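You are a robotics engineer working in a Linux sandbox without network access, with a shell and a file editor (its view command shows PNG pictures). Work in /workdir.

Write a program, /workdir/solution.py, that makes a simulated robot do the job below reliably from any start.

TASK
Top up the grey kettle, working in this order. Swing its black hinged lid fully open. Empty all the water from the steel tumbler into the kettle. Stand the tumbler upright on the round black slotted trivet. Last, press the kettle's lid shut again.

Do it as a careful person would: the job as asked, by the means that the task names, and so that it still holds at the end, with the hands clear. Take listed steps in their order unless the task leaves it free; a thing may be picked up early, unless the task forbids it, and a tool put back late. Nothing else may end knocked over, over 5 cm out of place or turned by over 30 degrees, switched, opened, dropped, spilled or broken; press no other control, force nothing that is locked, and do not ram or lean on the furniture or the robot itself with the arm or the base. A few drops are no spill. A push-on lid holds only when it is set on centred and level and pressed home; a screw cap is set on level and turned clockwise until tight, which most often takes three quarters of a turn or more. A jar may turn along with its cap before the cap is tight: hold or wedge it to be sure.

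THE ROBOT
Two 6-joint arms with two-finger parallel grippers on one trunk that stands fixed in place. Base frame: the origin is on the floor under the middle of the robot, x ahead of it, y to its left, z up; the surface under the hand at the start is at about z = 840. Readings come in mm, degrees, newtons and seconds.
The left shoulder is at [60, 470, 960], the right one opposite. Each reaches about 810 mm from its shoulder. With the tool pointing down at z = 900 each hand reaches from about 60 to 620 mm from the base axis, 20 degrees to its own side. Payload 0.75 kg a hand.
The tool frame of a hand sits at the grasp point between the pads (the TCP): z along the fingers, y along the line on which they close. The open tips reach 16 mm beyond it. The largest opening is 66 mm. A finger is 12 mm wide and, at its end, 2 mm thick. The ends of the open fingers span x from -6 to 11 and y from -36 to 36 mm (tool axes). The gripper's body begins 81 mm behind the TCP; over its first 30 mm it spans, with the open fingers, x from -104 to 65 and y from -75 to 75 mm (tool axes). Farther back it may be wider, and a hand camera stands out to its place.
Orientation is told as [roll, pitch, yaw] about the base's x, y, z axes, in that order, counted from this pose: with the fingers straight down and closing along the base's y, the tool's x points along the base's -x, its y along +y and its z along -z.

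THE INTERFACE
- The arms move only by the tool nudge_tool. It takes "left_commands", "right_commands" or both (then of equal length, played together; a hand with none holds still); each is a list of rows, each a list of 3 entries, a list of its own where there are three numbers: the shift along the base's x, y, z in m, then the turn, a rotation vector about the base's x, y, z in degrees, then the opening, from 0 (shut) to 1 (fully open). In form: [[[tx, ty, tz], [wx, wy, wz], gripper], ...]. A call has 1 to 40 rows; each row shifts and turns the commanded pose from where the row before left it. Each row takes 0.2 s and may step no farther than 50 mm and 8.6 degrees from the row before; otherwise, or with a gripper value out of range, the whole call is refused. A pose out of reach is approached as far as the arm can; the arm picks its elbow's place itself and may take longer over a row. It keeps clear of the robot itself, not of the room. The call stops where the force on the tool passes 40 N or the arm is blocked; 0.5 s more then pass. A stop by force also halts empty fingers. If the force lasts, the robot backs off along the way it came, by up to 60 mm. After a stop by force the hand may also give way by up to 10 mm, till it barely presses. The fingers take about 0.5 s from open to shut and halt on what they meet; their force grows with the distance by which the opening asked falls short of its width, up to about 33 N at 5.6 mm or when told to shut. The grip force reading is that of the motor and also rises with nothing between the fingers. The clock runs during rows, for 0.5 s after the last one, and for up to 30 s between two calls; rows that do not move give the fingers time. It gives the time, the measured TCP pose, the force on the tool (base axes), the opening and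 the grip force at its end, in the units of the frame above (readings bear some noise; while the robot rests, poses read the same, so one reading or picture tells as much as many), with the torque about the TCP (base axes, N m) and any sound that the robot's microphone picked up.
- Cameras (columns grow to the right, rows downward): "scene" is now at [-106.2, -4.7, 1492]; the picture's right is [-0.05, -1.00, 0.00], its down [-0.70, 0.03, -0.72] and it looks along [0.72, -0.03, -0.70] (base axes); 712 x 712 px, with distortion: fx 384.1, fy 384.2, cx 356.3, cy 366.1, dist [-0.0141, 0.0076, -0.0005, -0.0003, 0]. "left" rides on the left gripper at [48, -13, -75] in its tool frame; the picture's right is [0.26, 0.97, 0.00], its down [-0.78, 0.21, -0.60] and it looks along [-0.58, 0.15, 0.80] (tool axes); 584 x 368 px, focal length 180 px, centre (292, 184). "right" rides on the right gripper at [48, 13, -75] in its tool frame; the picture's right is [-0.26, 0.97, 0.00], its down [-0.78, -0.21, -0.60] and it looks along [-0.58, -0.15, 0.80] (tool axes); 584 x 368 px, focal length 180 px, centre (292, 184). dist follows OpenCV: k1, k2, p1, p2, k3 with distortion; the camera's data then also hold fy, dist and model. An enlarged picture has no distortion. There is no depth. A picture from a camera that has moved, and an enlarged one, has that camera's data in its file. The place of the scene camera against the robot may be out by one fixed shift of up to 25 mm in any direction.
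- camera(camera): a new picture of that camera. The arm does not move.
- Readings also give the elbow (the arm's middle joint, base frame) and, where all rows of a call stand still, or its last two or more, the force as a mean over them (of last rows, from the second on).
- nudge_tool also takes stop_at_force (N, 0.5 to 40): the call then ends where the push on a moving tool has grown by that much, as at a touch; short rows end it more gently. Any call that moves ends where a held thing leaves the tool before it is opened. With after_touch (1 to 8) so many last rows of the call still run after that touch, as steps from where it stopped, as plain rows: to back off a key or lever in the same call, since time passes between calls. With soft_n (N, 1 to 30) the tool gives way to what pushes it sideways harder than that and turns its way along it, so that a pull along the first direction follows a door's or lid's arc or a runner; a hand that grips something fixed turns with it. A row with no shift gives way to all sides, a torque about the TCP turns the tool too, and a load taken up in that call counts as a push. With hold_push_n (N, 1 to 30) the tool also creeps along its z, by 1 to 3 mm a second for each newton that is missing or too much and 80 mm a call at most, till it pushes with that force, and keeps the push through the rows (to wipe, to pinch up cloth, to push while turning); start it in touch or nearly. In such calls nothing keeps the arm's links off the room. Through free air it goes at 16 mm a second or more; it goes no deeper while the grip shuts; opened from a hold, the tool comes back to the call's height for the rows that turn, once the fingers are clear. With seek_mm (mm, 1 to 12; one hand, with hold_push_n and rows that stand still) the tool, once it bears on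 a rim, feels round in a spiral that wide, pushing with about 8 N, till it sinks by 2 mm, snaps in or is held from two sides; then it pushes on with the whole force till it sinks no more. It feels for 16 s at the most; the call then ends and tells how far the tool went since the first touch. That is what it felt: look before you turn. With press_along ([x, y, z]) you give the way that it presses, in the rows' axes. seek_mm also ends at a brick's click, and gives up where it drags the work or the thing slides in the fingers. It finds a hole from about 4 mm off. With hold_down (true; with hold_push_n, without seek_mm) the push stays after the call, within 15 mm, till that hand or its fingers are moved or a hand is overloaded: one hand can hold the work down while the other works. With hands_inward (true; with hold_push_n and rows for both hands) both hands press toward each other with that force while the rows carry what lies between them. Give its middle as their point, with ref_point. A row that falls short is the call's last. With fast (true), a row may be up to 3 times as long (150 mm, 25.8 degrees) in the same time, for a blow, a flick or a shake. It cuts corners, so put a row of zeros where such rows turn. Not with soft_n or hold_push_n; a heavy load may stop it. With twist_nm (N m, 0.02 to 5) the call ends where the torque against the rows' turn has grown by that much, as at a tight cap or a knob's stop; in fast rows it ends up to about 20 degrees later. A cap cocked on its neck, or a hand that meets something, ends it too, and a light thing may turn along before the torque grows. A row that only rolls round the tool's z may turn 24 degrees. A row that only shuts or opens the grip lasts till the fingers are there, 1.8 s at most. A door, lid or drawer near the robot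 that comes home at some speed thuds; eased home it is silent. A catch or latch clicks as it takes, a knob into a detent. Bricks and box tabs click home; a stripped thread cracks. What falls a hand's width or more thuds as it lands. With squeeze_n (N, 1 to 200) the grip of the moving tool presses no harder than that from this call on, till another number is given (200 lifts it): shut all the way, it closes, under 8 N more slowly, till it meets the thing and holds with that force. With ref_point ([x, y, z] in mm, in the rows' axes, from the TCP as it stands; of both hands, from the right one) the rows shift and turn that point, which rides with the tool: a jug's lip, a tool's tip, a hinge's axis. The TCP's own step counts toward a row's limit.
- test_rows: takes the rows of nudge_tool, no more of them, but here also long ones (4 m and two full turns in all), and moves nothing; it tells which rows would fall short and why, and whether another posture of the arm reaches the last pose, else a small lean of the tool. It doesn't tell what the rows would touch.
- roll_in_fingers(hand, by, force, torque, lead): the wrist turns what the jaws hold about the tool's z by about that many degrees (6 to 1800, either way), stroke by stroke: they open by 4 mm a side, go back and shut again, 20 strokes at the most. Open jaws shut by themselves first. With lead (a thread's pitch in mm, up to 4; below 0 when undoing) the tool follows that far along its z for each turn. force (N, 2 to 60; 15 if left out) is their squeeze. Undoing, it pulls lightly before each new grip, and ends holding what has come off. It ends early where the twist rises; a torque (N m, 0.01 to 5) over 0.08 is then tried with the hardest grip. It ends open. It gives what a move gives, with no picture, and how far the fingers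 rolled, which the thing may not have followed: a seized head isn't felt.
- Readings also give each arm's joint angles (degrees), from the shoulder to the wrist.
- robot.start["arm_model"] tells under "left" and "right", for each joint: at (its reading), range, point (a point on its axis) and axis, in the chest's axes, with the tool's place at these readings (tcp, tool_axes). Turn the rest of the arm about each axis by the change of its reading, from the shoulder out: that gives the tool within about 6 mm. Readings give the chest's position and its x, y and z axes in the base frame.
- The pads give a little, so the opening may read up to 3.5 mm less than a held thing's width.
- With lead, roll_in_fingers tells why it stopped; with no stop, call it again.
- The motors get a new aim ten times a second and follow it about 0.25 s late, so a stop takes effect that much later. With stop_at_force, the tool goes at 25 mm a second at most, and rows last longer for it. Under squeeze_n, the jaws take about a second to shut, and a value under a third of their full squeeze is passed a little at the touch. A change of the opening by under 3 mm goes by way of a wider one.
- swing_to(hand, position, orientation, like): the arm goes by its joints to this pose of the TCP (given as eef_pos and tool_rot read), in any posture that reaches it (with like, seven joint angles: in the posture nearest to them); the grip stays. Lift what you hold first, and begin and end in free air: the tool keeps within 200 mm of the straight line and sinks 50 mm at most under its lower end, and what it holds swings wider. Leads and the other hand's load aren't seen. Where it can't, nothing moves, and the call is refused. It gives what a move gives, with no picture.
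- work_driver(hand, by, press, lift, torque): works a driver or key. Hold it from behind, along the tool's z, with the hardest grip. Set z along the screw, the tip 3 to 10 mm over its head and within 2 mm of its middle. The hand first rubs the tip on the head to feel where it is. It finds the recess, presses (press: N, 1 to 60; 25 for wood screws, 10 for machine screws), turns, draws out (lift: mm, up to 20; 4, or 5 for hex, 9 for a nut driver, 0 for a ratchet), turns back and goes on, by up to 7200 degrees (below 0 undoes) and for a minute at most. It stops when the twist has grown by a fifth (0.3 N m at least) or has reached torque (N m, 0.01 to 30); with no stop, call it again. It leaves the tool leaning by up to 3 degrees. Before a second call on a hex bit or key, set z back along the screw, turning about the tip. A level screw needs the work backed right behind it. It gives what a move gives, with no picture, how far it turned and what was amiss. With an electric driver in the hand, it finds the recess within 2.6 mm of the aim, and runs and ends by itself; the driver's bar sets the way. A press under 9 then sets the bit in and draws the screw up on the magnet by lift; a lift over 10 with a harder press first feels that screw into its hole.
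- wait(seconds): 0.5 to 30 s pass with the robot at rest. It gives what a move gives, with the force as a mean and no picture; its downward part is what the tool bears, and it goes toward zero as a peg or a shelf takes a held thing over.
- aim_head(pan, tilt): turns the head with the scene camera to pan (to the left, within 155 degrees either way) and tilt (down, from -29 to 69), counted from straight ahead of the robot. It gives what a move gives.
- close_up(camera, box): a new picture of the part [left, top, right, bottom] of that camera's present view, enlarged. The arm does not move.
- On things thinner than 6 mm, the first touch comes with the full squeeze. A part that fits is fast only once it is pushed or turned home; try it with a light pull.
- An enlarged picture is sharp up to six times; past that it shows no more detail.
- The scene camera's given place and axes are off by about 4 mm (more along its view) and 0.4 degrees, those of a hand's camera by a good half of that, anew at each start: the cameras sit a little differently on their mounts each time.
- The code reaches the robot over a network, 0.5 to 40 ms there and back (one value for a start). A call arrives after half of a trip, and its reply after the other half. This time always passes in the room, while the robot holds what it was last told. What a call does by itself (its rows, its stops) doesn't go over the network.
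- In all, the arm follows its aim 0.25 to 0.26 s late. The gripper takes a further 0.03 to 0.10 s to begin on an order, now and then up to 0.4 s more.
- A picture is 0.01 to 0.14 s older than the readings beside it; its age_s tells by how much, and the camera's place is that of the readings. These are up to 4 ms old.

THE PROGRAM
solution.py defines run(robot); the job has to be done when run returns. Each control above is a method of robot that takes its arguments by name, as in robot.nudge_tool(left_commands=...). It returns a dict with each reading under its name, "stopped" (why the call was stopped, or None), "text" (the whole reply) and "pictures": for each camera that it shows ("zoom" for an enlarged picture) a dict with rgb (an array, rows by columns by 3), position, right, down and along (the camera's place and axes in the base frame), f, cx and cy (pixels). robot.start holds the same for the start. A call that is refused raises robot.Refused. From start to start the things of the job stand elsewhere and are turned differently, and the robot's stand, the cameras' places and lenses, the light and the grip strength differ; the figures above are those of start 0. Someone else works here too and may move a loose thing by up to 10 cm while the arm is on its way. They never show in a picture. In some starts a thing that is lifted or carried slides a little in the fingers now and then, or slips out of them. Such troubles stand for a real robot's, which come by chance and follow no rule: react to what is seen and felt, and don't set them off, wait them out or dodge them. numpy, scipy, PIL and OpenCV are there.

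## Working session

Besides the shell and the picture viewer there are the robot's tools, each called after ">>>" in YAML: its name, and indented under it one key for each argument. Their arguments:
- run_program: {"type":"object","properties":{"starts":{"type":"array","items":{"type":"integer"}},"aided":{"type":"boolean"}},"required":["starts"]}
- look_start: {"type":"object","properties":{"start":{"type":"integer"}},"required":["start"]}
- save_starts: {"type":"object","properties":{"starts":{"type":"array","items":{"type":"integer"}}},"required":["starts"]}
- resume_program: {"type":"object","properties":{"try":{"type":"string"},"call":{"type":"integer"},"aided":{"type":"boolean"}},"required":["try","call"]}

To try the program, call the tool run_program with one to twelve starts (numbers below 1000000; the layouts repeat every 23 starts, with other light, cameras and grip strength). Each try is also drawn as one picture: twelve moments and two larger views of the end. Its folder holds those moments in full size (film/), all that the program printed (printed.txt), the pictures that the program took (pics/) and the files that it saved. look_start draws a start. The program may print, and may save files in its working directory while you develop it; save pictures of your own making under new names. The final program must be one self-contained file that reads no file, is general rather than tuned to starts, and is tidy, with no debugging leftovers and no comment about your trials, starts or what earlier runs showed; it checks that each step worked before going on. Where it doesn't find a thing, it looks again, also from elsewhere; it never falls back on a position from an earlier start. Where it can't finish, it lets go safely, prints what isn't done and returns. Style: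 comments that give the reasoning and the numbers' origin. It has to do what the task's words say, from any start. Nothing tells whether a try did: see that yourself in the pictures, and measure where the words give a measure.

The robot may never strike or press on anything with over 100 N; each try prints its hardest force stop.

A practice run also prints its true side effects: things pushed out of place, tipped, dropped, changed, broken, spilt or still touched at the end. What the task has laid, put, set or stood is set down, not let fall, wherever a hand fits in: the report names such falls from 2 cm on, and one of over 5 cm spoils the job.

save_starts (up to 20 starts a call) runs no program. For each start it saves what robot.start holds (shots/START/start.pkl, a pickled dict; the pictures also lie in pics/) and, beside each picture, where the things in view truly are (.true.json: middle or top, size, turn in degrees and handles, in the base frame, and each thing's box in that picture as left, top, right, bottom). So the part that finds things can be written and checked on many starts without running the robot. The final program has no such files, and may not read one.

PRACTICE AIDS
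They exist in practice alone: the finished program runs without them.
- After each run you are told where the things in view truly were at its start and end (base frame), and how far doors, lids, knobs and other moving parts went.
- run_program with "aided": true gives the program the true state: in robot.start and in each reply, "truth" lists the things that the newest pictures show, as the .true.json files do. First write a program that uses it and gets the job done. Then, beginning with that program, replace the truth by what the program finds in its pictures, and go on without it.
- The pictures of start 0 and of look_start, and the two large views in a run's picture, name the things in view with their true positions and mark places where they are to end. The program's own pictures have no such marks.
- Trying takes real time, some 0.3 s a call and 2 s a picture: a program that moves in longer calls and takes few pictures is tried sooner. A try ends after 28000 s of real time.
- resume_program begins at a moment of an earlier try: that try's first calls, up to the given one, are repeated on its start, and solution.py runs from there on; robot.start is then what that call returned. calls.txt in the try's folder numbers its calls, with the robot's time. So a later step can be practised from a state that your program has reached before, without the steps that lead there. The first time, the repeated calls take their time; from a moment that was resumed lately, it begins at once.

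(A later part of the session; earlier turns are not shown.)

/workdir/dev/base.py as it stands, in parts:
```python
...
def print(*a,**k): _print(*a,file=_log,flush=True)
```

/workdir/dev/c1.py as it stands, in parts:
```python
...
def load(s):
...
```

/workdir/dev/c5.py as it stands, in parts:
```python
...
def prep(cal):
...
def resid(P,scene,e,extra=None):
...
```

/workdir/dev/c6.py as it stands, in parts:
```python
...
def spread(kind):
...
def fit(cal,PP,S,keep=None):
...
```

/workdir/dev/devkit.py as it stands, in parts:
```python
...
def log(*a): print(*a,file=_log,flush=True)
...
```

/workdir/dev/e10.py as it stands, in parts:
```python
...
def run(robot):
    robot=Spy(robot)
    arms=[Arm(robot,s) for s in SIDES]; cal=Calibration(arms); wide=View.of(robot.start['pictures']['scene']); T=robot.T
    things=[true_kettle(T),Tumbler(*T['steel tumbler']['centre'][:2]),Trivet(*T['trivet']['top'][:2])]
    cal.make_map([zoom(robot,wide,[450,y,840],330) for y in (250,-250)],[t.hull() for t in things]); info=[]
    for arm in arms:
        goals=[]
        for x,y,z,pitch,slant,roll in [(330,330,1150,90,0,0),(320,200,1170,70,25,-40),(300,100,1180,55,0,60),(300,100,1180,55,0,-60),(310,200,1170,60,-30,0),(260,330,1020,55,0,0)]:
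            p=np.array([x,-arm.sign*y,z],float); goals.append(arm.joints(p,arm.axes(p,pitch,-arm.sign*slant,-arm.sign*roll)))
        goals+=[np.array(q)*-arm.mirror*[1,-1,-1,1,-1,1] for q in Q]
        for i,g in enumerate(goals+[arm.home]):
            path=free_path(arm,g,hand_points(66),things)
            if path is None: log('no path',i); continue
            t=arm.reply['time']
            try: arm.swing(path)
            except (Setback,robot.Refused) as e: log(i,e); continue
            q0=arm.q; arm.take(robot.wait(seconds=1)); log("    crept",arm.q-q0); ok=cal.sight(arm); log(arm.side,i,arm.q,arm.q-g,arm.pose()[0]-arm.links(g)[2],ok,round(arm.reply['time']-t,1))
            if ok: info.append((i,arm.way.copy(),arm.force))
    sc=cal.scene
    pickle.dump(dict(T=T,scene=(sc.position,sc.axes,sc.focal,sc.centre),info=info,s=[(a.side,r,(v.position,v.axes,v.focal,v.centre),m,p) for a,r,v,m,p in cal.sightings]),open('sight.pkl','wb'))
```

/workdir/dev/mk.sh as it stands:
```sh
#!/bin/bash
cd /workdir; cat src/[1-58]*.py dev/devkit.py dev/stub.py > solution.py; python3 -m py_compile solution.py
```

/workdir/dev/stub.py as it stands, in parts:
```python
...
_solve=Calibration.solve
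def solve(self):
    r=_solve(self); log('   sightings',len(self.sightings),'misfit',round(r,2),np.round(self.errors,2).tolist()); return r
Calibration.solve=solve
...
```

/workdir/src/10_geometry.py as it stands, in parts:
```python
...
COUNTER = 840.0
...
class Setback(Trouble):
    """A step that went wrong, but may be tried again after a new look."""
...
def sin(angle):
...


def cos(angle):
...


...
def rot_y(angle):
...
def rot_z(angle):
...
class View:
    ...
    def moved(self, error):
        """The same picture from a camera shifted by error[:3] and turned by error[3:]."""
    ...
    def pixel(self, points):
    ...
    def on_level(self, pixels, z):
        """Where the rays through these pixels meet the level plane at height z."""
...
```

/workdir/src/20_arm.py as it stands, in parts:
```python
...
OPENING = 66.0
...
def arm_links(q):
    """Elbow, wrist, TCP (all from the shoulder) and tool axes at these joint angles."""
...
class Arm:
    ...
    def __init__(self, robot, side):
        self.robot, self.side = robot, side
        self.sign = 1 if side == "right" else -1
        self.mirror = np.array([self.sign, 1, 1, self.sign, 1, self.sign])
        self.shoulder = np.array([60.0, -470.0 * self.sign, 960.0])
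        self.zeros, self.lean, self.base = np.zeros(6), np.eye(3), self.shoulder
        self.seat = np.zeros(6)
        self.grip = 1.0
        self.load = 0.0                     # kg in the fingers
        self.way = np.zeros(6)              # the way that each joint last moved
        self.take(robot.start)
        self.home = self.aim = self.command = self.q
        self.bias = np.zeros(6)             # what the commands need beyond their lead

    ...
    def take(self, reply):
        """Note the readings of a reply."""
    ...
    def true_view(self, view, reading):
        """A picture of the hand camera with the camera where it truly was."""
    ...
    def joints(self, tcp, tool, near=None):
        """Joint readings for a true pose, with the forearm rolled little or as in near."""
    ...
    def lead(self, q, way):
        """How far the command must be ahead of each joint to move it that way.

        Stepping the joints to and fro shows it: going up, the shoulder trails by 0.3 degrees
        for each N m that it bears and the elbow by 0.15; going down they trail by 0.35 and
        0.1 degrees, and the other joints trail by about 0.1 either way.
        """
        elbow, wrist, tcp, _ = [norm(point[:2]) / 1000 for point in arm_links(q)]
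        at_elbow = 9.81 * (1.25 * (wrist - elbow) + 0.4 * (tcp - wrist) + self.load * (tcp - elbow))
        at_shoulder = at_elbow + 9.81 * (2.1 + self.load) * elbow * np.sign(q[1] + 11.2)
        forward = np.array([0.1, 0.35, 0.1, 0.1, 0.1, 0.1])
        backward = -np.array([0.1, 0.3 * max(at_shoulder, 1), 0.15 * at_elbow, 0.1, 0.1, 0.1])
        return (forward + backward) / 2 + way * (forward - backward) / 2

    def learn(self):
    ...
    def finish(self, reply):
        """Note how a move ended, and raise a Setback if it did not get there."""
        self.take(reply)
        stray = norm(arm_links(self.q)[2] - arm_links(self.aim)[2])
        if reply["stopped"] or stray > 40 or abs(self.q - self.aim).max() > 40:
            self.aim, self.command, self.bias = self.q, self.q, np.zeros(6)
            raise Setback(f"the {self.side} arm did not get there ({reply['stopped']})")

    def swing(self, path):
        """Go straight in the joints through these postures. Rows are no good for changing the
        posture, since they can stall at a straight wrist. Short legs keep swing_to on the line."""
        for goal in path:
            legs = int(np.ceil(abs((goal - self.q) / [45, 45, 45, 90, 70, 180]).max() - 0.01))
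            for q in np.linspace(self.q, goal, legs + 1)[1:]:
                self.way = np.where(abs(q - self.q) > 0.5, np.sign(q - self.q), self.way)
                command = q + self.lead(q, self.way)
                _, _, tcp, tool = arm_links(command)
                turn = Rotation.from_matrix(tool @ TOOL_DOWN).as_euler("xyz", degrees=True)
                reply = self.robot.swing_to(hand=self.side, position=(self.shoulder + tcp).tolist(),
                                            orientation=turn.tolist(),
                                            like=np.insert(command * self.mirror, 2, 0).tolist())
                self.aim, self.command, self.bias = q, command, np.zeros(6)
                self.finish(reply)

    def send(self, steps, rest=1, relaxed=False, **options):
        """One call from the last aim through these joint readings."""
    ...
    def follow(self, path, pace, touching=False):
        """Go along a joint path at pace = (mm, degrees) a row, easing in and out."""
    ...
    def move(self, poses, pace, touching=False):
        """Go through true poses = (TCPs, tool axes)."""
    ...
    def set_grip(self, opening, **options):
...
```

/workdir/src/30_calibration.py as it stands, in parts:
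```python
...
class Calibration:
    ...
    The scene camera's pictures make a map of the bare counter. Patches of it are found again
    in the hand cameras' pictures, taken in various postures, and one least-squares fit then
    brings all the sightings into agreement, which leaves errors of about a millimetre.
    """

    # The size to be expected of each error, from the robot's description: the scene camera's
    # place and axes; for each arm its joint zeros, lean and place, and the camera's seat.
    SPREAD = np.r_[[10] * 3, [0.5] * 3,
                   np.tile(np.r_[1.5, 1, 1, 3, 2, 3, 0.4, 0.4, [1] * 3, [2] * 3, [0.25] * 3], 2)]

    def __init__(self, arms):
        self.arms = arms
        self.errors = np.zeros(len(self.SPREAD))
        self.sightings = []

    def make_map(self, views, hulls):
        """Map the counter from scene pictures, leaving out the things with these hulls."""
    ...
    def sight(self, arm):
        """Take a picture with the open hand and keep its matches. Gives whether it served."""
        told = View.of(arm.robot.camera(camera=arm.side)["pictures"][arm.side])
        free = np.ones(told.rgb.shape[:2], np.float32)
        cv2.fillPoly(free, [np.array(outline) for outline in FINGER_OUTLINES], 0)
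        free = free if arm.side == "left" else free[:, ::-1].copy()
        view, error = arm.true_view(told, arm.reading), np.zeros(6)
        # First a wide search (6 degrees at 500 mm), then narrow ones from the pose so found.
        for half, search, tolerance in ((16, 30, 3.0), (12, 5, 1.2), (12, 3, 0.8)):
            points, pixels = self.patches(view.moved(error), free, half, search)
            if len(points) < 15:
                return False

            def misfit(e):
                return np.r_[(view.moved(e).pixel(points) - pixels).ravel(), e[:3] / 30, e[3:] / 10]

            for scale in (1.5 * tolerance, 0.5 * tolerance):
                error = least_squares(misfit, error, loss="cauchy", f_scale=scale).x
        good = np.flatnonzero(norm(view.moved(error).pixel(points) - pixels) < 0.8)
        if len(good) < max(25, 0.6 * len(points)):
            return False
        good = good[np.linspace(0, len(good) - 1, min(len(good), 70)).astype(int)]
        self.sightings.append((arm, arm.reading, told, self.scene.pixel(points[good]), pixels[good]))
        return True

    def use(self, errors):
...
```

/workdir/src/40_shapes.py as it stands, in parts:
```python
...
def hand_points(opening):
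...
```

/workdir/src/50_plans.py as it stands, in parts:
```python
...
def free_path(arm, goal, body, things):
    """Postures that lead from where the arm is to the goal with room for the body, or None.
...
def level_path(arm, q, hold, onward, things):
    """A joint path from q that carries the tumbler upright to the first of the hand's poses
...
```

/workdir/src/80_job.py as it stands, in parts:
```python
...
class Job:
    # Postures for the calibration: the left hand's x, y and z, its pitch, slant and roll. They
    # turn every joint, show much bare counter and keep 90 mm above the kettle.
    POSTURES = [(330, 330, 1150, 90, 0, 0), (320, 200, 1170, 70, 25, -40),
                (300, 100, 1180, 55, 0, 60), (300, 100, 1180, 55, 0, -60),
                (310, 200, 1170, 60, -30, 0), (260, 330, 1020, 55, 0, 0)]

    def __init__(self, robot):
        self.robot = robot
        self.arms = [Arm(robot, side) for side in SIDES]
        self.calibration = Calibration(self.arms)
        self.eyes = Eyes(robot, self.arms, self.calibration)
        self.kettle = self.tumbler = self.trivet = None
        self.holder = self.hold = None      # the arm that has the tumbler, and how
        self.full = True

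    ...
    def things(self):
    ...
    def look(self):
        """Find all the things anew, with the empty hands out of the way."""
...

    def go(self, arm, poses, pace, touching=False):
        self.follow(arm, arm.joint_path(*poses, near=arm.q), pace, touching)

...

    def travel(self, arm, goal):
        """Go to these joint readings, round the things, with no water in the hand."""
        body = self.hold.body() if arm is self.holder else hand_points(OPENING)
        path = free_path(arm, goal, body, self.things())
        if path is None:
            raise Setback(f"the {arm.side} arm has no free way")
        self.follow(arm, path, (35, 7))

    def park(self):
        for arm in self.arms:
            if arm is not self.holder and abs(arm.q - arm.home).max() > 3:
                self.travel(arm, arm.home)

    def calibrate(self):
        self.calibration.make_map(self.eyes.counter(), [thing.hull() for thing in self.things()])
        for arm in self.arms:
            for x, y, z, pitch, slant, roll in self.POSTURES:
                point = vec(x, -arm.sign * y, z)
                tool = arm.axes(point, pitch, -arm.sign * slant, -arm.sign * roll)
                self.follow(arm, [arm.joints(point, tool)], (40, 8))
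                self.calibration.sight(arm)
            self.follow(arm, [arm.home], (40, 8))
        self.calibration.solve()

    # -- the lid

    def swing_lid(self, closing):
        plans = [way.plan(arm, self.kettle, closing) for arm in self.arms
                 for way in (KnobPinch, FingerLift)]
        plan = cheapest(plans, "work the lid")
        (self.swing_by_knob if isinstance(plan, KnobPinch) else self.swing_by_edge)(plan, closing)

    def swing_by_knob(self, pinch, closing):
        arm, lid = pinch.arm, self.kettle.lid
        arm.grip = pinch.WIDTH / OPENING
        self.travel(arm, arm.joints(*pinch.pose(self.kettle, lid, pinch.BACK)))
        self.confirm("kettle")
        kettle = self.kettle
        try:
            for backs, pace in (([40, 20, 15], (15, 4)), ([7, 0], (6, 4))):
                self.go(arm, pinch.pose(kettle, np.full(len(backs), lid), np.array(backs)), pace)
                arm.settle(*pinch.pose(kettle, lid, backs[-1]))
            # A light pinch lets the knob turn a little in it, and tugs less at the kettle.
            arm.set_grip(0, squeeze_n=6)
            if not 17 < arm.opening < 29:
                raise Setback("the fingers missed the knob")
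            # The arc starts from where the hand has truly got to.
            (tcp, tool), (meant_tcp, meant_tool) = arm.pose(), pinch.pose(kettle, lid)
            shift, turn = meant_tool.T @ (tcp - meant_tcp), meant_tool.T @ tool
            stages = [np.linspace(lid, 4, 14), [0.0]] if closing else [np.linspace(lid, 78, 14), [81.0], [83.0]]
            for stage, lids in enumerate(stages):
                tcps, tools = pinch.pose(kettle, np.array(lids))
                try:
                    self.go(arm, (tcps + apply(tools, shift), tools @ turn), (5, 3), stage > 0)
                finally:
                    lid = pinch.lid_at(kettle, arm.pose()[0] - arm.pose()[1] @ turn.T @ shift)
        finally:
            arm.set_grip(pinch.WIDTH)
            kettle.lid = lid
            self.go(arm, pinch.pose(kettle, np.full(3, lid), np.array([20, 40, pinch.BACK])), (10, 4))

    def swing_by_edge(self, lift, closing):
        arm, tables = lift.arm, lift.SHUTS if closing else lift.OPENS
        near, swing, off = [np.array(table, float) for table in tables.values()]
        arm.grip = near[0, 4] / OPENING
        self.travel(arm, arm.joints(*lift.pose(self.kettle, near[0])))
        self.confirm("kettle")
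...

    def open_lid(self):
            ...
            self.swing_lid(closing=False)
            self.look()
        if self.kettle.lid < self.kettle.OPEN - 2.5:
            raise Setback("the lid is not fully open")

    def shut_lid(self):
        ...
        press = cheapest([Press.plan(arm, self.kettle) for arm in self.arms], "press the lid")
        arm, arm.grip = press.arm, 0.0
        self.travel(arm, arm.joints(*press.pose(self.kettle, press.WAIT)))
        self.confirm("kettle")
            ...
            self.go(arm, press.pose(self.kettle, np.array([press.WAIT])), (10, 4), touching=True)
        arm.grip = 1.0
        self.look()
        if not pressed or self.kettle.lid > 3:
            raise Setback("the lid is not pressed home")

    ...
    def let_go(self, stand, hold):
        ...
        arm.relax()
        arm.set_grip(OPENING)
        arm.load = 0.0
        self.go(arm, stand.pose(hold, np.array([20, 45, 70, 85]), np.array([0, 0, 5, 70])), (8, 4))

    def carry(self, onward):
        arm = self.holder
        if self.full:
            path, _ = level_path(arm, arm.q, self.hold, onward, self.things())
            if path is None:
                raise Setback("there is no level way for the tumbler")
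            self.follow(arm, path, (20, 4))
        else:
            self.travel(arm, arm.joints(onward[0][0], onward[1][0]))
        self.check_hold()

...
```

```bash
cd /workdir; cat > dev/c9.py <<'EOF'
exec(open('/workdir/dev/c6.py').read().split("if __name__=='__main__':\n  for s in (9,6,11,2):\n    cal,d=load(s); PP=prep(cal)\n    for kind")[0])
def torques(q):
    el,w,t,R=arm_links(q); F1=rot_z(q[:,0]); F3=F1@rot_y(q[:,1]+q[:,2]); F4=F3@rot_z(q[:,3])
    h=w+0.55*(t-w)-15*R[...,0]; g=np.array([0,0,-1.])
    tq=lambda o,ax,ms: sum(m*(np.cross(p-o,g)*ax).sum(-1) for m,p in ms)/1000*9.81
    return np.stack([0*q[:,0],tq(0*el,F1[...,1],[(.8,el*.6),(.6,(el+w)/2),(.9,h)]),tq(el,F1[...,1],[(.6,(el+w)/2),(.9,h)]),tq(w,F3[...,2],[(.9,h)]),tq(w,F4[...,1],[(.9,h)]),tq(w,R[...,2],[(.9,h)])],-1)
for s,k in ((9,0),(11,1),(6,0)):
    cal,d=load(s); PP=prep(cal); S=spread(''); free=S>1e-5; sc0,E0,_=fit(cal,PP,spread('lat twist len')); P=PP[k]; scene=cal.scene.moved(sc0)
    way=np.array([i[1] for g,i in zip(cal.sightings,d['info']) if g[0] is arms[k]])
    q=P['q']; T=torques(q)
    for name,B in dict(none=[],gain=[q/90],harm=[sin(q),cos(q)],flex=[T],play=[np.tanh(T/.05)],way=[way],all=[T,np.tanh(T/.05),way]).items():
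        sp=np.r_[S[free],np.full(6*len(B),1.)]
        def misfit(x):
            e=np.zeros((7,6)); e[free]=x[:free.sum()]; c=x[free.sum():].reshape(-1,6)
            r=resid(P,scene,e,lambda P:sum(b*a for b,a in zip(B,c))).ravel()/.3
            return np.r_[np.sign(r)*np.sqrt(4*np.log1p(r*r/4)),x/sp]
        f=least_squares(misfit,np.zeros(len(sp)),x_scale=sp,ftol=1e-5); print(s,name.ljust(5),round(f.cost),(np.median(abs(f.fun[:-len(sp)]))*.3).round(3),f.x[:11],'|',f.x[free.sum():])
EOF
time python3 dev/c9.py
```

```text
9 none  1578 0.315 [ 0.98 -0.24 -1.51  0.11 -3.18 -2.74 -0.49  0.23  6.44  3.73 -5.12] | []
9 gain  1473 0.301 [ 1.01 -0.1  -1.54 -0.77 -2.62 -1.49 -0.45 -0.08  6.43  3.76 -5.11] | [-0.16  0.6   0.26 -0.01 -0.13 -0.04]
9 harm  1351 0.281 [ 1.15 -0.   -0.7  -0.67 -2.8  -1.74 -0.52  0.52  6.34  3.75 -5.17] | [ 0.32  0.55 -0.28 -0.05 -0.11 -0.04 -0.83 -0.14 -0.11  0.14  0.07  0.14]
9 flex  1390 0.302 [ 0.97 -0.18 -1.42 -0.36 -3.48 -2.99 -1.17 -0.95  6.46  3.75 -5.12] | [-0.    0.05  0.36  0.18 -0.08 -0.78]
9 play  1428 0.277 [ 1.19 -0.11 -1.3   0.67 -3.39 -2.51 -0.23 -3.7   6.38  3.71 -5.15] | [-0.   -0.64  4.1   0.04 -0.05 -0.08]
9 way   1453 0.273 [ 0.88 -0.3  -1.51 -0.48 -3.27 -2.4  -0.18  0.07  6.49  3.72 -5.11] | [-0.03 -0.02 -0.01  0.02 -0.07  0.01]
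9 all   1241 0.263 [ 0.99 -0.1  -1.37 -0.15 -3.9  -3.13 -0.26 -2.61  6.54  3.76 -5.17] | [-0.    0.04  0.16 -0.09  0.08 -1.06 -0.   -0.73  2.36  0.08 -0.07  0.01  0.   -0.04 -0.04 -0.01 -0.06 -0.01]
11 none  686 0.167 [-0.25 -0.03  1.53 -0.63  0.33  0.03  0.41 -0.59 -2.41 -1.87  1.05] | []
11 gain  592 0.163 [-0.24 -0.    1.58 -0.38  0.47 -0.58  0.27 -0.29 -2.43 -1.87  1.04] | [-0.05 -0.12 -0.21 -0.02 -0.05  0.  ]
11 harm  531 0.14 [-0.21 -0.01  1.6  -0.32  0.31 -0.45  0.25 -0.55 -2.45 -1.89  1.05] | [-0.03 -0.08  0.09 -0.03 -0.05  0.01 -0.03  0.02  0.13  0.05  0.04  0.02]
11 flex  629 0.16 [-0.32  0.12  1.54 -0.09  0.77 -0.94  0.02 -0.3  -2.43 -1.87  1.04] | [ 0.    0.03 -0.05 -0.13 -0.07 -0.21]
11 play  669 0.167 [-0.21 -0.07  1.58 -0.68  0.21  0.13  0.12  1.35 -2.42 -1.87  1.05] | [-0.    0.34 -1.95  0.02  0.    0.01]
11 way   627 0.163 [-0.25  0.04  1.54 -0.44  0.21 -0.12  0.35 -0.59 -2.41 -1.86  1.04] | [-0.01 -0.   -0.02 -0.01  0.02 -0.  ]
11 all   560 0.143 [-0.27  0.13  1.6  -0.14  0.45 -0.76  0.02  1.67 -2.44 -1.85  1.04] | [-0.    0.02 -0.01 -0.14 -0.01  0.43 -0.    0.05 -2.14  0.05 -0.01 -0.04 -0.01 -0.01 -0.02 -0.01  0.02 -0.01]
6 none  593 0.151 [-0.24  0.16  2.   -0.4   2.97  1.36  0.18 -0.24 -5.62  0.19 -1.54] | []
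6 gain  519 0.136 [-0.22  0.21  1.93 -0.31  3.13  0.66  0.05 -0.02 -5.61  0.19 -1.54] | [-0.11 -0.09 -0.16 -0.01 -0.04 -0.02]
6 harm  448 0.115 [-0.22  0.27  2.14  0.3   2.85  0.23 -0.83  0.05 -5.6   0.19 -1.54] | [ 0.06  0.08 -0.09 -0.01 -0.05 -0.03 -0.19  0.7   0.06 -0.01  0.   -0.03]
6 flex  512 0.14 [-0.23  0.19  1.98  0.23  2.96  0.77 -0.22 -0.08 -5.63  0.2  -1.54] | [ 0.    0.03  0.01  0.05 -0.06  0.42]
6 play  552 0.151 [-0.24  0.13  2.07 -0.38  3.11  1.35  0.05  1.3  -5.65  0.19 -1.54] | [ 0.    0.13 -1.51  0.01 -0.01  0.03]
6 way   532 0.15 [-0.23  0.23  1.98 -0.46  3.13  1.02  0.11 -0.25 -5.62  0.2  -1.54] | [-0.03  0.02 -0.02 -0.    0.01 -0.  ]
6 all   459 0.141 [-0.25  0.18  2.04  0.09  3.14  0.83 -0.04  1.23 -5.64  0.2  -1.54] | [-0.    0.02  0.02  0.12 -0.01  0.41  0.   -0.11 -1.39 -0.02 -0.   -0.   -0.01  0.02 -0.01 -0.01  0.02 -0.  ]
real	0m7.887s
user	0m15.395s
sys	0m0.044s
```

```bash
cd /workdir; python3 - <<'EOF'
import re
p='src/20_arm.py'; s=open(p).read()
s=s.replace('''        for each N m that it bears and the elbow by 0.15; going down they trail by 0.35 and
        0.1 degrees, and the other joints trail by about 0.1 either way.
        """''','''        for each N m that it bears and the elbow by 0.15; going down they trail by 0.35 and
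        0.1 degrees, and the other joints trail by about 0.1 either way. Besides, the shoulder
        hangs 0.5 degrees below its command and the elbow 0.15.
        """''')
s=s.replace('''        return (forward + backward) / 2 + way * (forward - backward) / 2
''','''        return (forward + backward) / 2 + way * (forward - backward) / 2 - [0, 0.5, 0.15, 0, 0, 0]
''')
s=s.replace('''        self.home = self.aim = self.command = self.q
''','''        self.home = self.aim = self.q
        self.command = self.q + self.lead(self.q, self.way)
''')
s=s.replace('''            self.aim, self.command, self.bias = self.q, self.q, np.zeros(6)
            raise Setback''','''            self.aim, self.command, self.bias = self.q, self.q + self.lead(self.q, 0), np.zeros(6)
            raise Setback''')
s=s.replace('''                reply = self.robot.swing_to(hand=self.side, position=(self.shoulder + tcp).tolist(),
                                            orientation=turn.tolist(),
                                            like=np.insert(command * self.mirror, 2, 0).tolist())
''','''                try:
                    reply = self.robot.swing_to(
                        hand=self.side, position=(self.shoulder + tcp).tolist(),
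                        orientation=turn.tolist(), like=np.insert(command * self.mirror, 2, 0).tolist())
                except self.robot.Refused as refusal:
                    raise Setback(f"the {self.side} arm cannot swing there ({refusal})")
''')
open(p,'w').write(s)

p='src/30_calibration.py'; s=open(p).read()
a=s.index('    def solve(self):')
s=s[:a]+'''    def misfits(self, errors):
        """For each sighting, how many pixels its matches are off with these errors."""
        self.use(errors)
        scene = self.scene.moved(errors[:6])
        return [(arm.true_view(told, reading).pixel(scene.on_level(mapped, COUNTER)) - pixels).ravel()
                for arm, reading, told, mapped, pixels in self.sightings]

    def solve(self):
        """Fit all errors to the sightings, dropping those that have matched a wrong place."""
        def weighed(errors):
            # Matches are good to 0.3 pixels. Worse ones count by their size, not its square.
            off = np.concatenate(self.misfits(errors)) / 0.3
            return np.r_[off / (1 + off ** 2 / 4) ** 0.25, errors / self.SPREAD]

        while self.sightings:
            fit = least_squares(weighed, self.errors, x_scale=self.SPREAD, ftol=1e-5)
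            off = [np.median(abs(part)) for part in self.misfits(fit.x)]
            if max(off) < 1.2:
                return
            del self.sightings[np.argmax(off)]

    def count(self, arm):
        return sum(sighting[0] is arm for sighting in self.sightings)
'''
s=s.replace("np.tile(np.r_[1.5, 1, 1, 3, 2, 3, 0.4, 0.4, [1] * 3, [2] * 3, [0.25] * 3], 2)","np.tile(np.r_[1.5, 0.6, 0.6, 4, 2, 3, 0.4, 0.4, [1.5] * 3, [2] * 3, [0.25] * 3], 2)")
s=s.replace("min(len(good), 70)","min(len(good), 30)")
open(p,'w').write(s)

p='src/80_job.py'; s=open(p).read()
a=s.index('    # Postures for the calibration'); b=s.index('    def __init__(self, robot):')
s=s[:a]+'''    # The left arm's postures for the calibration. They turn every joint far both ways, and
    # show the hand camera much of the counter from above the things on it.
    POSTURES = np.array([[-27.0, -8, 82, 0, 106, 0], [-57, -4, 79, 0, 71, 60],
                         [-57, -4, 79, 0, 71, -60], [-35, -44, 141, 0, 49, 0],
                         [-26, -36, 124, -137, -48, -115], [7, -6, 106, -97, 66, -104],
                         [7, 29, 52, -70, 113, -12], [8, 9, 76, 7, 55, 148],
                         [-44, 18, 51, 72, 103, 140], [-62, 12, 59, 138, -58, 86],
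                         [2, -5, 100, 105, -83, 128]])

'''+s[b:]
a=s.index('    def go(self'); b=s.index('    def travel(self')
s=s[:a]+s[b:]
s=s.replace("        self.follow(arm, path, (35, 7))\n","        arm.swing(path)\n")
a=s.index('        for arm in self.arms:\n            for x, y, z, pitch'); b=s.index('    # -- the lid')
s=s[:a]+'''        for arm in self.arms:
            for posture in self.POSTURES * ([1] * 6 if arm.side == "left" else [-1, 1, 1, -1, 1, -1]):
                path = free_path(arm, posture, hand_points(OPENING), self.things())
                if path is not None:
                    arm.swing(path)
                    arm.take(self.robot.wait(seconds=1))    # the joints creep on for a moment
                    self.calibration.sight(arm)
            self.park()
        self.calibration.solve()

'''+s[b:]
s=re.sub(r'self\.go\(arm, ','arm.move(',s)
s=s.replace('self.follow(arm, path, (20, 4))','arm.follow(path, (20, 4))')
s=s.replace('arm.grip = pinch.WIDTH / OPENING\n','arm.set_grip(pinch.WIDTH)\n')
s=s.replace('arm.grip = near[0, 4] / OPENING\n','arm.set_grip(near[0, 4])\n')
s=s.replace('''        arm, arm.grip = press.arm, 0.0
''','''        arm = press.arm
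        arm.set_grip(0)
''')
s=s.replace('''        arm.grip = 1.0
        self.look()
''','''        self.look()
''')
s=s.replace('''        arm.grip = 1.0
        self.travel(arm, arm.joints(*stand''','''        arm.set_grip(OPENING)
        self.travel(arm, arm.joints(*stand''')
s=s.replace('''        if self.full:
            path, _ = level_path(arm, arm.q, self.hold, onward, self.things())
            if path is None:
                raise Setback("there is no level way for the tumbler")
            arm.follow(path, (20, 4))
        else:
''','''        path, _ = level_path(arm, arm.q, self.hold, onward, self.things())
        if path is not None:
            arm.follow(path, (20, 4))
        elif self.full:
            raise Setback("there is no level way for the tumbler")
        else:
''')
open(p,'w').write(s)

p='dev/stub.py'; s=open(p).read()
s=s.replace('''    r=_solve(self); log('   sightings',len(self.sightings),'misfit',round(r,2),np.round(self.errors,2).tolist()); return r''','''    n=len(self.sightings); _solve(self); log('   sightings',n,[self.count(a) for a in self.arms],'misfit',[round(float(np.median(abs(m))),2) for m in self.misfits(self.errors)],np.round(self.errors,2).tolist())''')
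open(p,'w').write(s)
EOF
bash dev/mk.sh; grep -n "self.go\|self.follow\|\.grip" src/80_job.py
```

```text
129:            arm.grip = rows[1][4] / OPENING
```

>>> run_program:
  starts: [9,11,4,12,15,16,17,18,19,20,21,22]
  aided: true

```text
start 9: the program crashed; ended at 415 s after 315 calls; force stops 0; side effects: none; picture: runs/021_start9/film.png
truly, at the start (base frame, mm): kettle lid middle [498.0, 149.0, 1039.0], turned to -0.0 degrees (shut 0.0, open 82.0); steel tumbler middle [280.0, -105.0, 888.0], turned 25.0 degrees; kettle middle [500.0, 177.0, 938.0], turned 86.0 degrees; trivet top [452.0, -181.0, 858.0], turned -92.0 degrees; water bowl middle [620.0, 450.0, 872.0], turned -90.0 degrees; trivet middle [452.0, -181.0, 849.0], turned -92.0 degrees
truly, at the end (base frame, mm): kettle lid middle [503.0, 198.0, 1096.0], turned to 81.9 degrees (shut 0.0, open 82.0); steel tumbler middle [462.0, -184.0, 906.0], turned 2.0 degrees; kettle middle [502.0, 176.0, 938.0], turned 88.0 degrees; trivet top [452.0, -181.0, 858.0], turned -92.0 degrees; water bowl middle [620.0, 450.0, 872.0], turned -90.0 degrees; trivet middle [452.0, -181.0, 849.0], turned -92.0 degrees
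truly, parts that move: kettle lid turns from 0 (shut) to 82 (open) degrees: -0 at the start, -0 to 82 on the way, 81.9 at the end; kettle switch turns from 0 (shut) to 14 (open) degrees: -0 at the start, -0 to -0 on the way, -0 at the end; top drawer slides from 0 (shut) to 465 (open) mm: 0 at the start, 0 to 0 on the way, 0 at the end; gas cock turns from 0 (shut) to 90 (open) degrees: -0 at the start, -0 to -0 on the way, -0 at the end
Trying again: the fingers missed the knob
Trying again: the fingers missed the knob
Trying again: the left arm cannot swing there (it found no way there; nothing moved)
Trying again: the left arm cannot swing there (it found no way there; nothing moved)
Trying again: the left arm cannot swing there (it found no way there; nothing moved)
Trying again: the left arm cannot swing there (it found no way there; nothing moved)
Trying again: the left arm cannot swing there (it found no way there; nothing moved)
Traceback (most recent call last):
  File "solution.py", line 1520, in run
    _run(Spy(robot))
    ~~~~^^^^^^^^^^^^
  File "solution.py", line 1406, in run
    job.do(step)
    ~~~~~~^^^^^^
  File "solution.py", line 1397, in do
    raise Trouble("too many setbacks")
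<run_path>.Trouble: too many setbacks

start 11: the program ran to its end; ended at 300 s after 230 calls; force stops 0; side effects: none; picture: runs/021_start11/film.png
truly, at the start (base frame, mm): kettle lid middle [524.0, 223.0, 1039.0], turned to -0.0 degrees (shut 0.0, open 82.0); steel tumbler middle [268.0, 110.0, 888.0], turned 104.0 degrees; kettle middle [551.0, 215.0, 938.0], turned -15.0 degrees; trivet top [460.0, -130.0, 858.0], turned -90.0 degrees; water bowl middle [620.0, 450.0, 872.0], turned -90.0 degrees
truly, at the end (base frame, mm): kettle lid middle [524.0, 222.0, 1039.0], turned to -0.0 degrees (shut 0.0, open 82.0); steel tumbler middle [452.0, -134.0, 906.0], turned 141.0 degrees; kettle middle [550.0, 214.0, 938.0], turned -16.0 degrees; trivet top [460.0, -130.0, 858.0], turned -90.0 degrees; water bowl middle [620.0, 450.0, 872.0], turned -90.0 degrees
truly, parts that move: kettle lid turns from 0 (shut) to 82 (open) degrees: -0 at the start, -0 to 82 on the way, -0 at the end; kettle switch turns from 0 (shut) to 14 (open) degrees: -0 at the start, -0 to -0 on the way, 0 at the end; top drawer slides from 0 (shut) to 465 (open) mm: 0 at the start, 0 to 0 on the way, 0 at the end; gas cock turns from 0 (shut) to 90 (open) degrees: -0 at the start, -0 to -0 on the way, -0 at the end; second drawer slides from 0 (shut) to 465 (open) mm: 0 at the start, 0 to 0 on the way, 0 at the end

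start 4: the program crashed; ended at 302 s after 237 calls; force stops 0; side effects: none; picture: runs/021_start4/film.png
truly, at the start (base frame, mm): kettle lid middle [464.0, 52.0, 1039.0], turned to -0.0 degrees (shut 0.0, open 82.0); steel tumbler middle [348.0, -244.0, 888.0], turned -30.0 degrees; kettle middle [469.0, 80.0, 938.0], turned 82.0 degrees; trivet top [526.0, -178.0, 858.0], turned -176.0 degrees
truly, at the end (base frame, mm): kettle lid middle [471.0, 102.0, 1096.0], turned to 81.9 degrees (shut 0.0, open 82.0); steel tumbler middle [528.0, -176.0, 906.0], turned -1.0 degrees; kettle middle [469.0, 80.0, 938.0], turned 82.0 degrees; trivet top [526.0, -178.0, 858.0], turned -176.0 degrees
truly, parts that move: kettle lid turns from 0 (shut) to 82 (open) degrees: -0 at the start, -0 to 82 on the way, 81.9 at the end; top drawer slides from 0 (shut) to 465 (open) mm: 0 at the start, 0 to 0 on the way, 0 at the end; kettle switch turns from 0 (shut) to 14 (open) degrees: -0 at the start, -0 to -0 on the way, 0 at the end; right burner knob turns from 0 (shut) to 170 (open) degrees: 0 at the start, 0 to 0 on the way, 0 at the end; left steelware cupboard door turns from 0 (shut) to 108 (open) degrees: 0 at the start, 0 to 0 on the way, 0 at the end
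Trying again: the left arm cannot swing there (it found no way there; nothing moved)
Trying again: the left arm cannot swing there (it found no way there; nothing moved)
Trying again: the left arm cannot swing there (it found no way there; nothing moved)
Trying again: the left arm cannot swing there (it found no way there; nothing moved)
Trying again: the left arm cannot swing there (it found no way there; nothing moved)
Traceback (most recent call last):
  File "solution.py", line 1520, in run
    _run(Spy(robot))
    ~~~~^^^^^^^^^^^^
  File "solution.py", line 1406, in run
    job.do(step)
    ~~~~~~^^^^^^
  File "solution.py", line 1397, in do
    raise Trouble("too many setbacks")
<run_path>.Trouble: too many setbacks

start 12: the program crashed; ended at 301 s after 233 calls; force stops 0; side effects: none; picture: runs/021_start12/film.png
truly, at the start (base frame, mm): kettle lid middle [541.0, 105.0, 1039.0], turned to -0.0 degrees (shut 0.0, open 82.0); steel tumbler middle [323.0, 121.0, 888.0], turned -37.0 degrees; kettle middle [541.0, 133.0, 938.0], turned 91.0 degrees; trivet top [438.0, -115.0, 858.0], turned -104.0 degrees; water bowl middle [620.0, 500.0, 872.0], turned -90.0 degrees
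truly, at the end (base frame, mm): kettle lid middle [541.0, 155.0, 1096.0], turned to 81.9 degrees (shut 0.0, open 82.0); steel tumbler middle [433.0, -120.0, 906.0], turned -67.0 degrees; kettle middle [541.0, 133.0, 938.0], turned 91.0 degrees; trivet top [438.0, -115.0, 858.0], turned -104.0 degrees; water bowl middle [620.0, 500.0, 872.0], turned -90.0 degrees
truly, parts that move: kettle lid turns from 0 (shut) to 82 (open) degrees: -0 at the start, -0 to 82 on the way, 81.9 at the end; top drawer slides from 0 (shut) to 465 (open) mm: 0 at the start, 0 to 0 on the way, 0 at the end; kettle switch turns from 0 (shut) to 14 (open) degrees: -0 at the start, -0 to -0 on the way, -0 at the end; second drawer slides from 0 (shut) to 465 (open) mm: 0 at the start, 0 to 0 on the way, 0 at the end
Trying again: the left arm cannot swing there (it found no way there; nothing moved)
Trying again: the left arm cannot swing there (it found no way there; nothing moved)
Trying again: the left arm cannot swing there (it found no way there; nothing moved)
Trying again: the left arm cannot swing there (it found no way there; nothing moved)
Trying again: the left arm cannot swing there (it found no way there; nothing moved)
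Traceback (most recent call last):
  File "solution.py", line 1520, in run
    _run(Spy(robot))
    ~~~~^^^^^^^^^^^^
  File "solution.py", line 1406, in run
    job.do(step)
    ~~~~~~^^^^^^
  File "solution.py", line 1397, in do
    raise Trouble("too many setbacks")
<run_path>.Trouble: too many setbacks

start 15: the program ran to its end; ended at 306 s after 233 calls; force stops 0; side effects: none; picture: runs/021_start15/film.png
truly, at the start (base frame, mm): kettle lid middle [446.0, 59.0, 1039.0], turned to -0.0 degrees (shut 0.0, open 82.0); steel tumbler middle [362.0, -110.0, 888.0], turned -26.0 degrees; kettle middle [449.0, 87.0, 938.0], turned 85.0 degrees; trivet top [399.0, -296.0, 858.0], turned 83.0 degrees; trivet middle [399.0, -296.0, 849.0], turned 83.0 degrees; small steel bowl middle [580.0, 600.0, 858.0], turned -90.0 degrees; water bowl middle [620.0, 350.0, 872.0], turned -90.0 degrees
truly, at the end (base frame, mm): kettle lid middle [445.0, 59.0, 1039.0], turned to -0.0 degrees (shut 0.0, open 82.0); steel tumbler middle [403.0, -297.0, 906.0], turned 12.0 degrees; kettle middle [448.0, 87.0, 938.0], turned 84.0 degrees; trivet top [399.0, -296.0, 858.0], turned 83.0 degrees; trivet middle [399.0, -296.0, 849.0], turned 83.0 degrees; small steel bowl middle [580.0, 600.0, 858.0], turned -90.0 degrees; water bowl middle [620.0, 350.0, 872.0], turned -90.0 degrees
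truly, parts that move: kettle lid turns from 0 (shut) to 82 (open) degrees: -0 at the start, -0 to 82 on the way, -0 at the end; top drawer slides from 0 (shut) to 465 (open) mm: 0 at the start, 0 to 0 on the way, 0 at the end; kettle switch turns from 0 (shut) to 14 (open) degrees: -0 at the start, -0 to -0 on the way, 0 at the end; gas cock turns from 0 (shut) to 90 (open) degrees: -0 at the start, -0 to -0 on the way, -0 at the end; right burner knob turns from 0 (shut) to 170 (open) degrees: 0 at the start, 0 to 0 on the way, 0 at the end; second drawer slides from 0 (shut) to 465 (open) mm: 0 at the start, 0 to 0 on the way, 0 at the end

start 16: the program ran to its end; ended at 303 s after 228 calls; force stops 0; side effects: none; picture: runs/021_start16/film.png
truly, at the start (base frame, mm): kettle lid middle [395.0, 38.0, 1039.0], turned to -0.0 degrees (shut 0.0, open 82.0); steel tumbler middle [283.0, -161.0, 888.0], turned 150.0 degrees; kettle middle [390.0, 66.0, 938.0], turned 101.0 degrees; trivet top [340.0, -361.0, 858.0], turned -103.0 degrees; trivet middle [340.0, -361.0, 849.0], turned -103.0 degrees; small steel bowl middle [580.0, 550.0, 858.0], turned -90.0 degrees
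truly, at the end (base frame, mm): kettle lid middle [395.0, 37.0, 1039.0], turned to -0.0 degrees (shut 0.0, open 82.0); steel tumbler middle [336.0, -360.0, 906.0], turned 108.0 degrees; kettle middle [390.0, 64.0, 938.0], turned 102.0 degrees; trivet top [340.0, -361.0, 858.0], turned -103.0 degrees; trivet middle [340.0, -361.0, 849.0], turned -103.0 degrees; small steel bowl middle [580.0, 550.0, 858.0], turned -90.0 degrees
truly, parts that move: kettle lid turns from 0 (shut) to 82 (open) degrees: -0 at the start, -0 to 82 on the way, -0 at the end; kettle switch turns from 0 (shut) to 14 (open) degrees: -0 at the start, -0 to -0 on the way, 0 at the end; top drawer slides from 0 (shut) to 465 (open) mm: 0 at the start, 0 to 0 on the way, 0 at the end; gas cock turns from 0 (shut) to 90 (open) degrees: -0 at the start, -0 to -0 on the way, -0 at the end; right burner knob turns from 0 (shut) to 170 (open) degrees: 0 at the start, 0 to 0 on the way, 0 at the end; second drawer slides from 0 (shut) to 465 (open) mm: 0 at the start, 0 to 0 on the way, 0 at the end; left steelware cupboard door turns from 0 (shut) to 108 (open) degrees: 0 at the start, 0 to 0 on the way, 0 at the end

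start 17: the program ran to its end; ended at 304 s after 226 calls; force stops 0; side effects: none; picture: runs/021_start17/film.png
truly, at the start (base frame, mm): kettle lid middle [357.0, 87.0, 1039.0], turned to -0.0 degrees (shut 0.0, open 82.0); steel tumbler middle [282.0, -185.0, 888.0], turned -103.0 degrees; kettle middle [380.0, 102.0, 938.0], turned 34.0 degrees; trivet top [460.0, -180.0, 858.0], turned -90.0 degrees; water bowl middle [620.0, 400.0, 872.0], turned -90.0 degrees; trivet middle [460.0, -180.0, 849.0], turned -90.0 degrees
truly, at the end (base frame, mm): kettle lid middle [355.0, 88.0, 1039.0], turned to -0.0 degrees (shut 0.0, open 82.0); steel tumbler middle [455.0, -182.0, 906.0], turned -157.0 degrees; kettle middle [379.0, 103.0, 938.0], turned 33.0 degrees; trivet top [460.0, -180.0, 858.0], turned -90.0 degrees; water bowl middle [620.0, 400.0, 872.0], turned -90.0 degrees; small steel bowl middle [580.0, 650.0, 858.0], turned -90.0 degrees
truly, parts that move: kettle lid turns from 0 (shut) to 82 (open) degrees: -0 at the start, -0 to 81.8 on the way, -0 at the end; kettle switch turns from 0 (shut) to 14 (open) degrees: -0 at the start, -0 to -0 on the way, 0 at the end; top drawer slides from 0 (shut) to 465 (open) mm: 0 at the start, 0 to 0 on the way, 0 at the end; right burner knob turns from 0 (shut) to 170 (open) degrees: 0 at the start, 0 to 0 on the way, 0 at the end; gas cock turns from 0 (shut) to 90 (open) degrees: -0 at the start, -0 to -0 on the way, -0 at the end; left steelware cupboard door turns from 0 (shut) to 108 (open) degrees: 0 at the start, 0 to 0 on the way, 0 at the end

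start 18: the program crashed; ended at 329 s after 253 calls; force stops 0; side effects: none; picture: runs/021_start18/film.png
truly, at the start (base frame, mm): kettle lid middle [574.0, 35.0, 1039.0], turned to -0.0 degrees (shut 0.0, open 82.0); steel tumbler middle [287.0, -67.0, 888.0], turned -156.0 degrees; kettle middle [546.0, 38.0, 938.0], turned 174.0 degrees; trivet top [460.0, -180.0, 858.0], turned -90.0 degrees; water bowl middle [620.0, 400.0, 872.0], turned -90.0 degrees; trivet middle [460.0, -180.0, 849.0], turned -90.0 degrees; small steel bowl middle [580.0, 650.0, 858.0], turned -90.0 degrees
truly, at the end (base frame, mm): kettle lid middle [523.0, 38.0, 1096.0], turned to 81.9 degrees (shut 0.0, open 82.0); steel tumbler middle [462.0, -173.0, 906.0], turned -178.0 degrees; kettle middle [545.0, 37.0, 938.0], turned 175.0 degrees; trivet top [460.0, -180.0, 858.0], turned -90.0 degrees; water bowl middle [620.0, 400.0, 872.0], turned -90.0 degrees; trivet middle [460.0, -180.0, 849.0], turned -90.0 degrees; small steel bowl middle [580.0, 650.0, 858.0], turned -90.0 degrees
truly, parts that move: kettle lid turns from 0 (shut) to 82 (open) degrees: -0 at the start, -0 to 82 on the way, 81.9 at the end; kettle switch turns from 0 (shut) to 14 (open) degrees: -0 at the start, -0 to -0 on the way, 0 at the end; top drawer slides from 0 (shut) to 465 (open) mm: 0 at the start, 0 to 0 on the way, 0 at the end; gas cock turns from 0 (shut) to 90 (open) degrees: -0 at the start, -0 to -0 on the way, -0 at the end; right burner knob turns from 0 (shut) to 170 (open) degrees: 0 at the start, 0 to 0 on the way, 0 at the end; second drawer slides from 0 (shut) to 465 (open) mm: 0 at the start, 0 to 0 on the way, 0 at the end
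Trying again: the left arm cannot swing there (it found no way there; nothing moved)
Trying again: the left arm cannot swing there (it found no way there; nothing moved)
Trying again: the left arm cannot swing there (it found no way there; nothing moved)
Trying again: the left arm cannot swing there (it found no way there; nothing moved)
Trying again: the left arm cannot swing there (it found no way there; nothing moved)
Traceback (most recent call last):
  File "solution.py", line 1520, in run
    _run(Spy(robot))
    ~~~~^^^^^^^^^^^^
  File "solution.py", line 1406, in run
    job.do(step)
    ~~~~~~^^^^^^
  File "solution.py", line 1397, in do
    raise Trouble("too many setbacks")
<run_path>.Trouble: too many setbacks

start 19: the program crashed; ended at 289 s after 226 calls; force stops 0; side effects: none; picture: runs/021_start19/film.png
truly, at the start (base frame, mm): kettle lid middle [436.0, 74.0, 1039.0], turned to -0.0 degrees (shut 0.0, open 82.0); steel tumbler middle [265.0, -168.0, 888.0], turned -104.0 degrees; kettle middle [449.0, 49.0, 938.0], turned -62.0 degrees; trivet top [365.0, -329.0, 858.0], turned 84.0 degrees; trivet middle [365.0, -329.0, 849.0], turned 84.0 degrees; small steel bowl middle [580.0, 550.0, 858.0], turned -90.0 degrees
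truly, at the end (base frame, mm): kettle lid middle [464.0, 25.0, 1096.0], turned to 81.8 degrees (shut 0.0, open 82.0); steel tumbler middle [367.0, -325.0, 906.0], turned -148.0 degrees; kettle middle [455.0, 45.0, 938.0], turned -70.0 degrees; trivet top [365.0, -329.0, 858.0], turned 84.0 degrees; trivet middle [365.0, -329.0, 849.0], turned 84.0 degrees; small steel bowl middle [580.0, 550.0, 858.0], turned -90.0 degrees
truly, parts that move: kettle lid turns from 0 (shut) to 82 (open) degrees: -0 at the start, -0 to 82 on the way, 81.8 at the end; kettle switch turns from 0 (shut) to 14 (open) degrees: -0 at the start, -0 to -0 on the way, 0 at the end; top drawer slides from 0 (shut) to 465 (open) mm: 0 at the start, 0 to 0 on the way, 0 at the end; right burner knob turns from 0 (shut) to 170 (open) degrees: 0 at the start, 0 to 0 on the way, 0 at the end; gas cock turns from 0 (shut) to 90 (open) degrees: -0 at the start, -0 to -0 on the way, -0 at the end
Trying again: the right arm cannot swing there (it found no way there; nothing moved)
Trying again: the right arm cannot swing there (it found no way there; nothing moved)
Trying again: the right arm cannot swing there (it found no way there; nothing moved)
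Trying again: the right arm cannot swing there (it found no way there; nothing moved)
Trying again: the right arm cannot swing there (it found no way there; nothing moved)
Traceback (most recent call last):
  File "solution.py", line 1520, in run
    _run(Spy(robot))
    ~~~~^^^^^^^^^^^^
  File "solution.py", line 1406, in run
    job.do(step)
    ~~~~~~^^^^^^
  File "solution.py", line 1397, in do
    raise Trouble("too many setbacks")
<run_path>.Trouble: too many setbacks

start 20: the program ran to its end; ended at 314 s after 236 calls; force stops 0; side effects: none; picture: runs/021_start20/film.png
truly, at the start (base frame, mm): kettle lid middle [446.0, 91.0, 1039.0], turned to -0.0 degrees (shut 0.0, open 82.0); steel tumbler middle [287.0, -81.0, 888.0], turned -180.0 degrees; kettle middle [470.0, 106.0, 938.0], turned 32.0 degrees; trivet top [420.0, -232.0, 858.0], turned 2.0 degrees; trivet middle [420.0, -232.0, 849.0], turned 2.0 degrees; water bowl middle [620.0, 400.0, 872.0], turned -90.0 degrees
truly, at the end (base frame, mm): kettle lid middle [446.0, 92.0, 1039.0], turned to -0.0 degrees (shut 0.0, open 82.0); steel tumbler middle [425.0, -230.0, 906.0], turned 142.0 degrees; kettle middle [471.0, 106.0, 938.0], turned 31.0 degrees; trivet top [420.0, -232.0, 858.0], turned 2.0 degrees; trivet middle [420.0, -232.0, 849.0], turned 2.0 degrees; water bowl middle [620.0, 400.0, 872.0], turned -90.0 degrees; small steel bowl middle [580.0, 650.0, 858.0], turned -90.0 degrees
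truly, parts that move: kettle lid turns from 0 (shut) to 82 (open) degrees: -0 at the start, -0 to 82 on the way, -0 at the end; kettle switch turns from 0 (shut) to 14 (open) degrees: -0 at the start, -0 to -0 on the way, 0 at the end; top drawer slides from 0 (shut) to 465 (open) mm: 0 at the start, 0 to 0 on the way, 0 at the end; gas cock turns from 0 (shut) to 90 (open) degrees: -0 at the start, -0 to -0 on the way, -0 at the end

start 21: the program ran to its end; ended at 296 s after 220 calls; force stops 0; side effects: none; picture: runs/021_start21/film.png
truly, at the start (base frame, mm): kettle lid middle [508.0, 48.0, 1039.0], turned to -0.0 degrees (shut 0.0, open 82.0); steel tumbler middle [304.0, -95.0, 888.0], turned -32.0 degrees; kettle middle [534.0, 37.0, 938.0], turned -23.0 degrees; trivet top [460.0, -280.0, 858.0], turned -90.0 degrees; trivet middle [460.0, -280.0, 849.0], turned -90.0 degrees; small steel bowl middle [580.0, 550.0, 858.0], turned -90.0 degrees
truly, at the end (base frame, mm): kettle lid middle [508.0, 48.0, 1039.0], turned to -0.0 degrees (shut 0.0, open 82.0); steel tumbler middle [464.0, -278.0, 906.0], turned -74.0 degrees; kettle middle [534.0, 37.0, 938.0], turned -23.0 degrees; trivet top [460.0, -280.0, 858.0], turned -90.0 degrees; trivet middle [460.0, -280.0, 849.0], turned -90.0 degrees; small steel bowl middle [580.0, 550.0, 858.0], turned -90.0 degrees
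truly, parts that move: kettle lid turns from 0 (shut) to 82 (open) degrees: -0 at the start, -0 to 82 on the way, -0 at the end; kettle switch turns from 0 (shut) to 14 (open) degrees: -0 at the start, -0 to -0 on the way, 0 at the end; top drawer slides from 0 (shut) to 465 (open) mm: 0 at the start, 0 to 0 on the way, 0 at the end; right burner knob turns from 0 (shut) to 170 (open) degrees: 0 at the start, 0 to 0 on the way, 0 at the end; gas cock turns from 0 (shut) to 90 (open) degrees: -0 at the start, -0 to -0 on the way, -0 at the end; second drawer slides from 0 (shut) to 465 (open) mm: 0 at the start, 0 to 0 on the way, 0 at the end

start 22: the program crashed; ended at 278 s after 223 calls; force stops 0; side effects: none; picture: runs/021_start22/film.png
truly, at the start (base frame, mm): kettle lid middle [533.0, 91.0, 1039.0], turned to -0.0 degrees (shut 0.0, open 82.0); steel tumbler middle [334.0, 7.0, 888.0], turned -91.0 degrees; kettle middle [559.0, 100.0, 938.0], turned 20.0 degrees; trivet top [496.0, -202.0, 858.0], turned 34.0 degrees
truly, at the end (base frame, mm): kettle lid middle [580.0, 108.0, 1096.0], turned to 81.9 degrees (shut 0.0, open 82.0); steel tumbler middle [499.0, -201.0, 906.0], turned -120.0 degrees; kettle middle [559.0, 99.0, 938.0], turned 21.0 degrees; trivet top [496.0, -202.0, 858.0], turned 34.0 degrees
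truly, parts that move: kettle lid turns from 0 (shut) to 82 (open) degrees: -0 at the start, -0 to 82 on the way, 81.9 at the end; kettle switch turns from 0 (shut) to 14 (open) degrees: -0 at the start, -0 to -0 on the way, 0 at the end; top drawer slides from 0 (shut) to 465 (open) mm: 0 at the start, 0 to 0 on the way, 0 at the end; second drawer slides from 0 (shut) to 465 (open) mm: 0 at the start, 0 to 0 on the way, 0 at the end
Trying again: the left arm cannot swing there (it found no way there; nothing moved)
Trying again: the left arm cannot swing there (it found no way there; nothing moved)
Trying again: the left arm cannot swing there (it found no way there; nothing moved)
Trying again: the left arm cannot swing there (it found no way there; nothing moved)
Trying again: the left arm cannot swing there (it found no way there; nothing moved)
Traceback (most recent call last):
  File "solution.py", line 1520, in run
    _run(Spy(robot))
    ~~~~^^^^^^^^^^^^
  File "solution.py", line 1406, in run
    job.do(step)
    ~~~~~~^^^^^^
  File "solution.py", line 1397, in do
    raise Trouble("too many setbacks")
<run_path>.Trouble: too many setbacks
```

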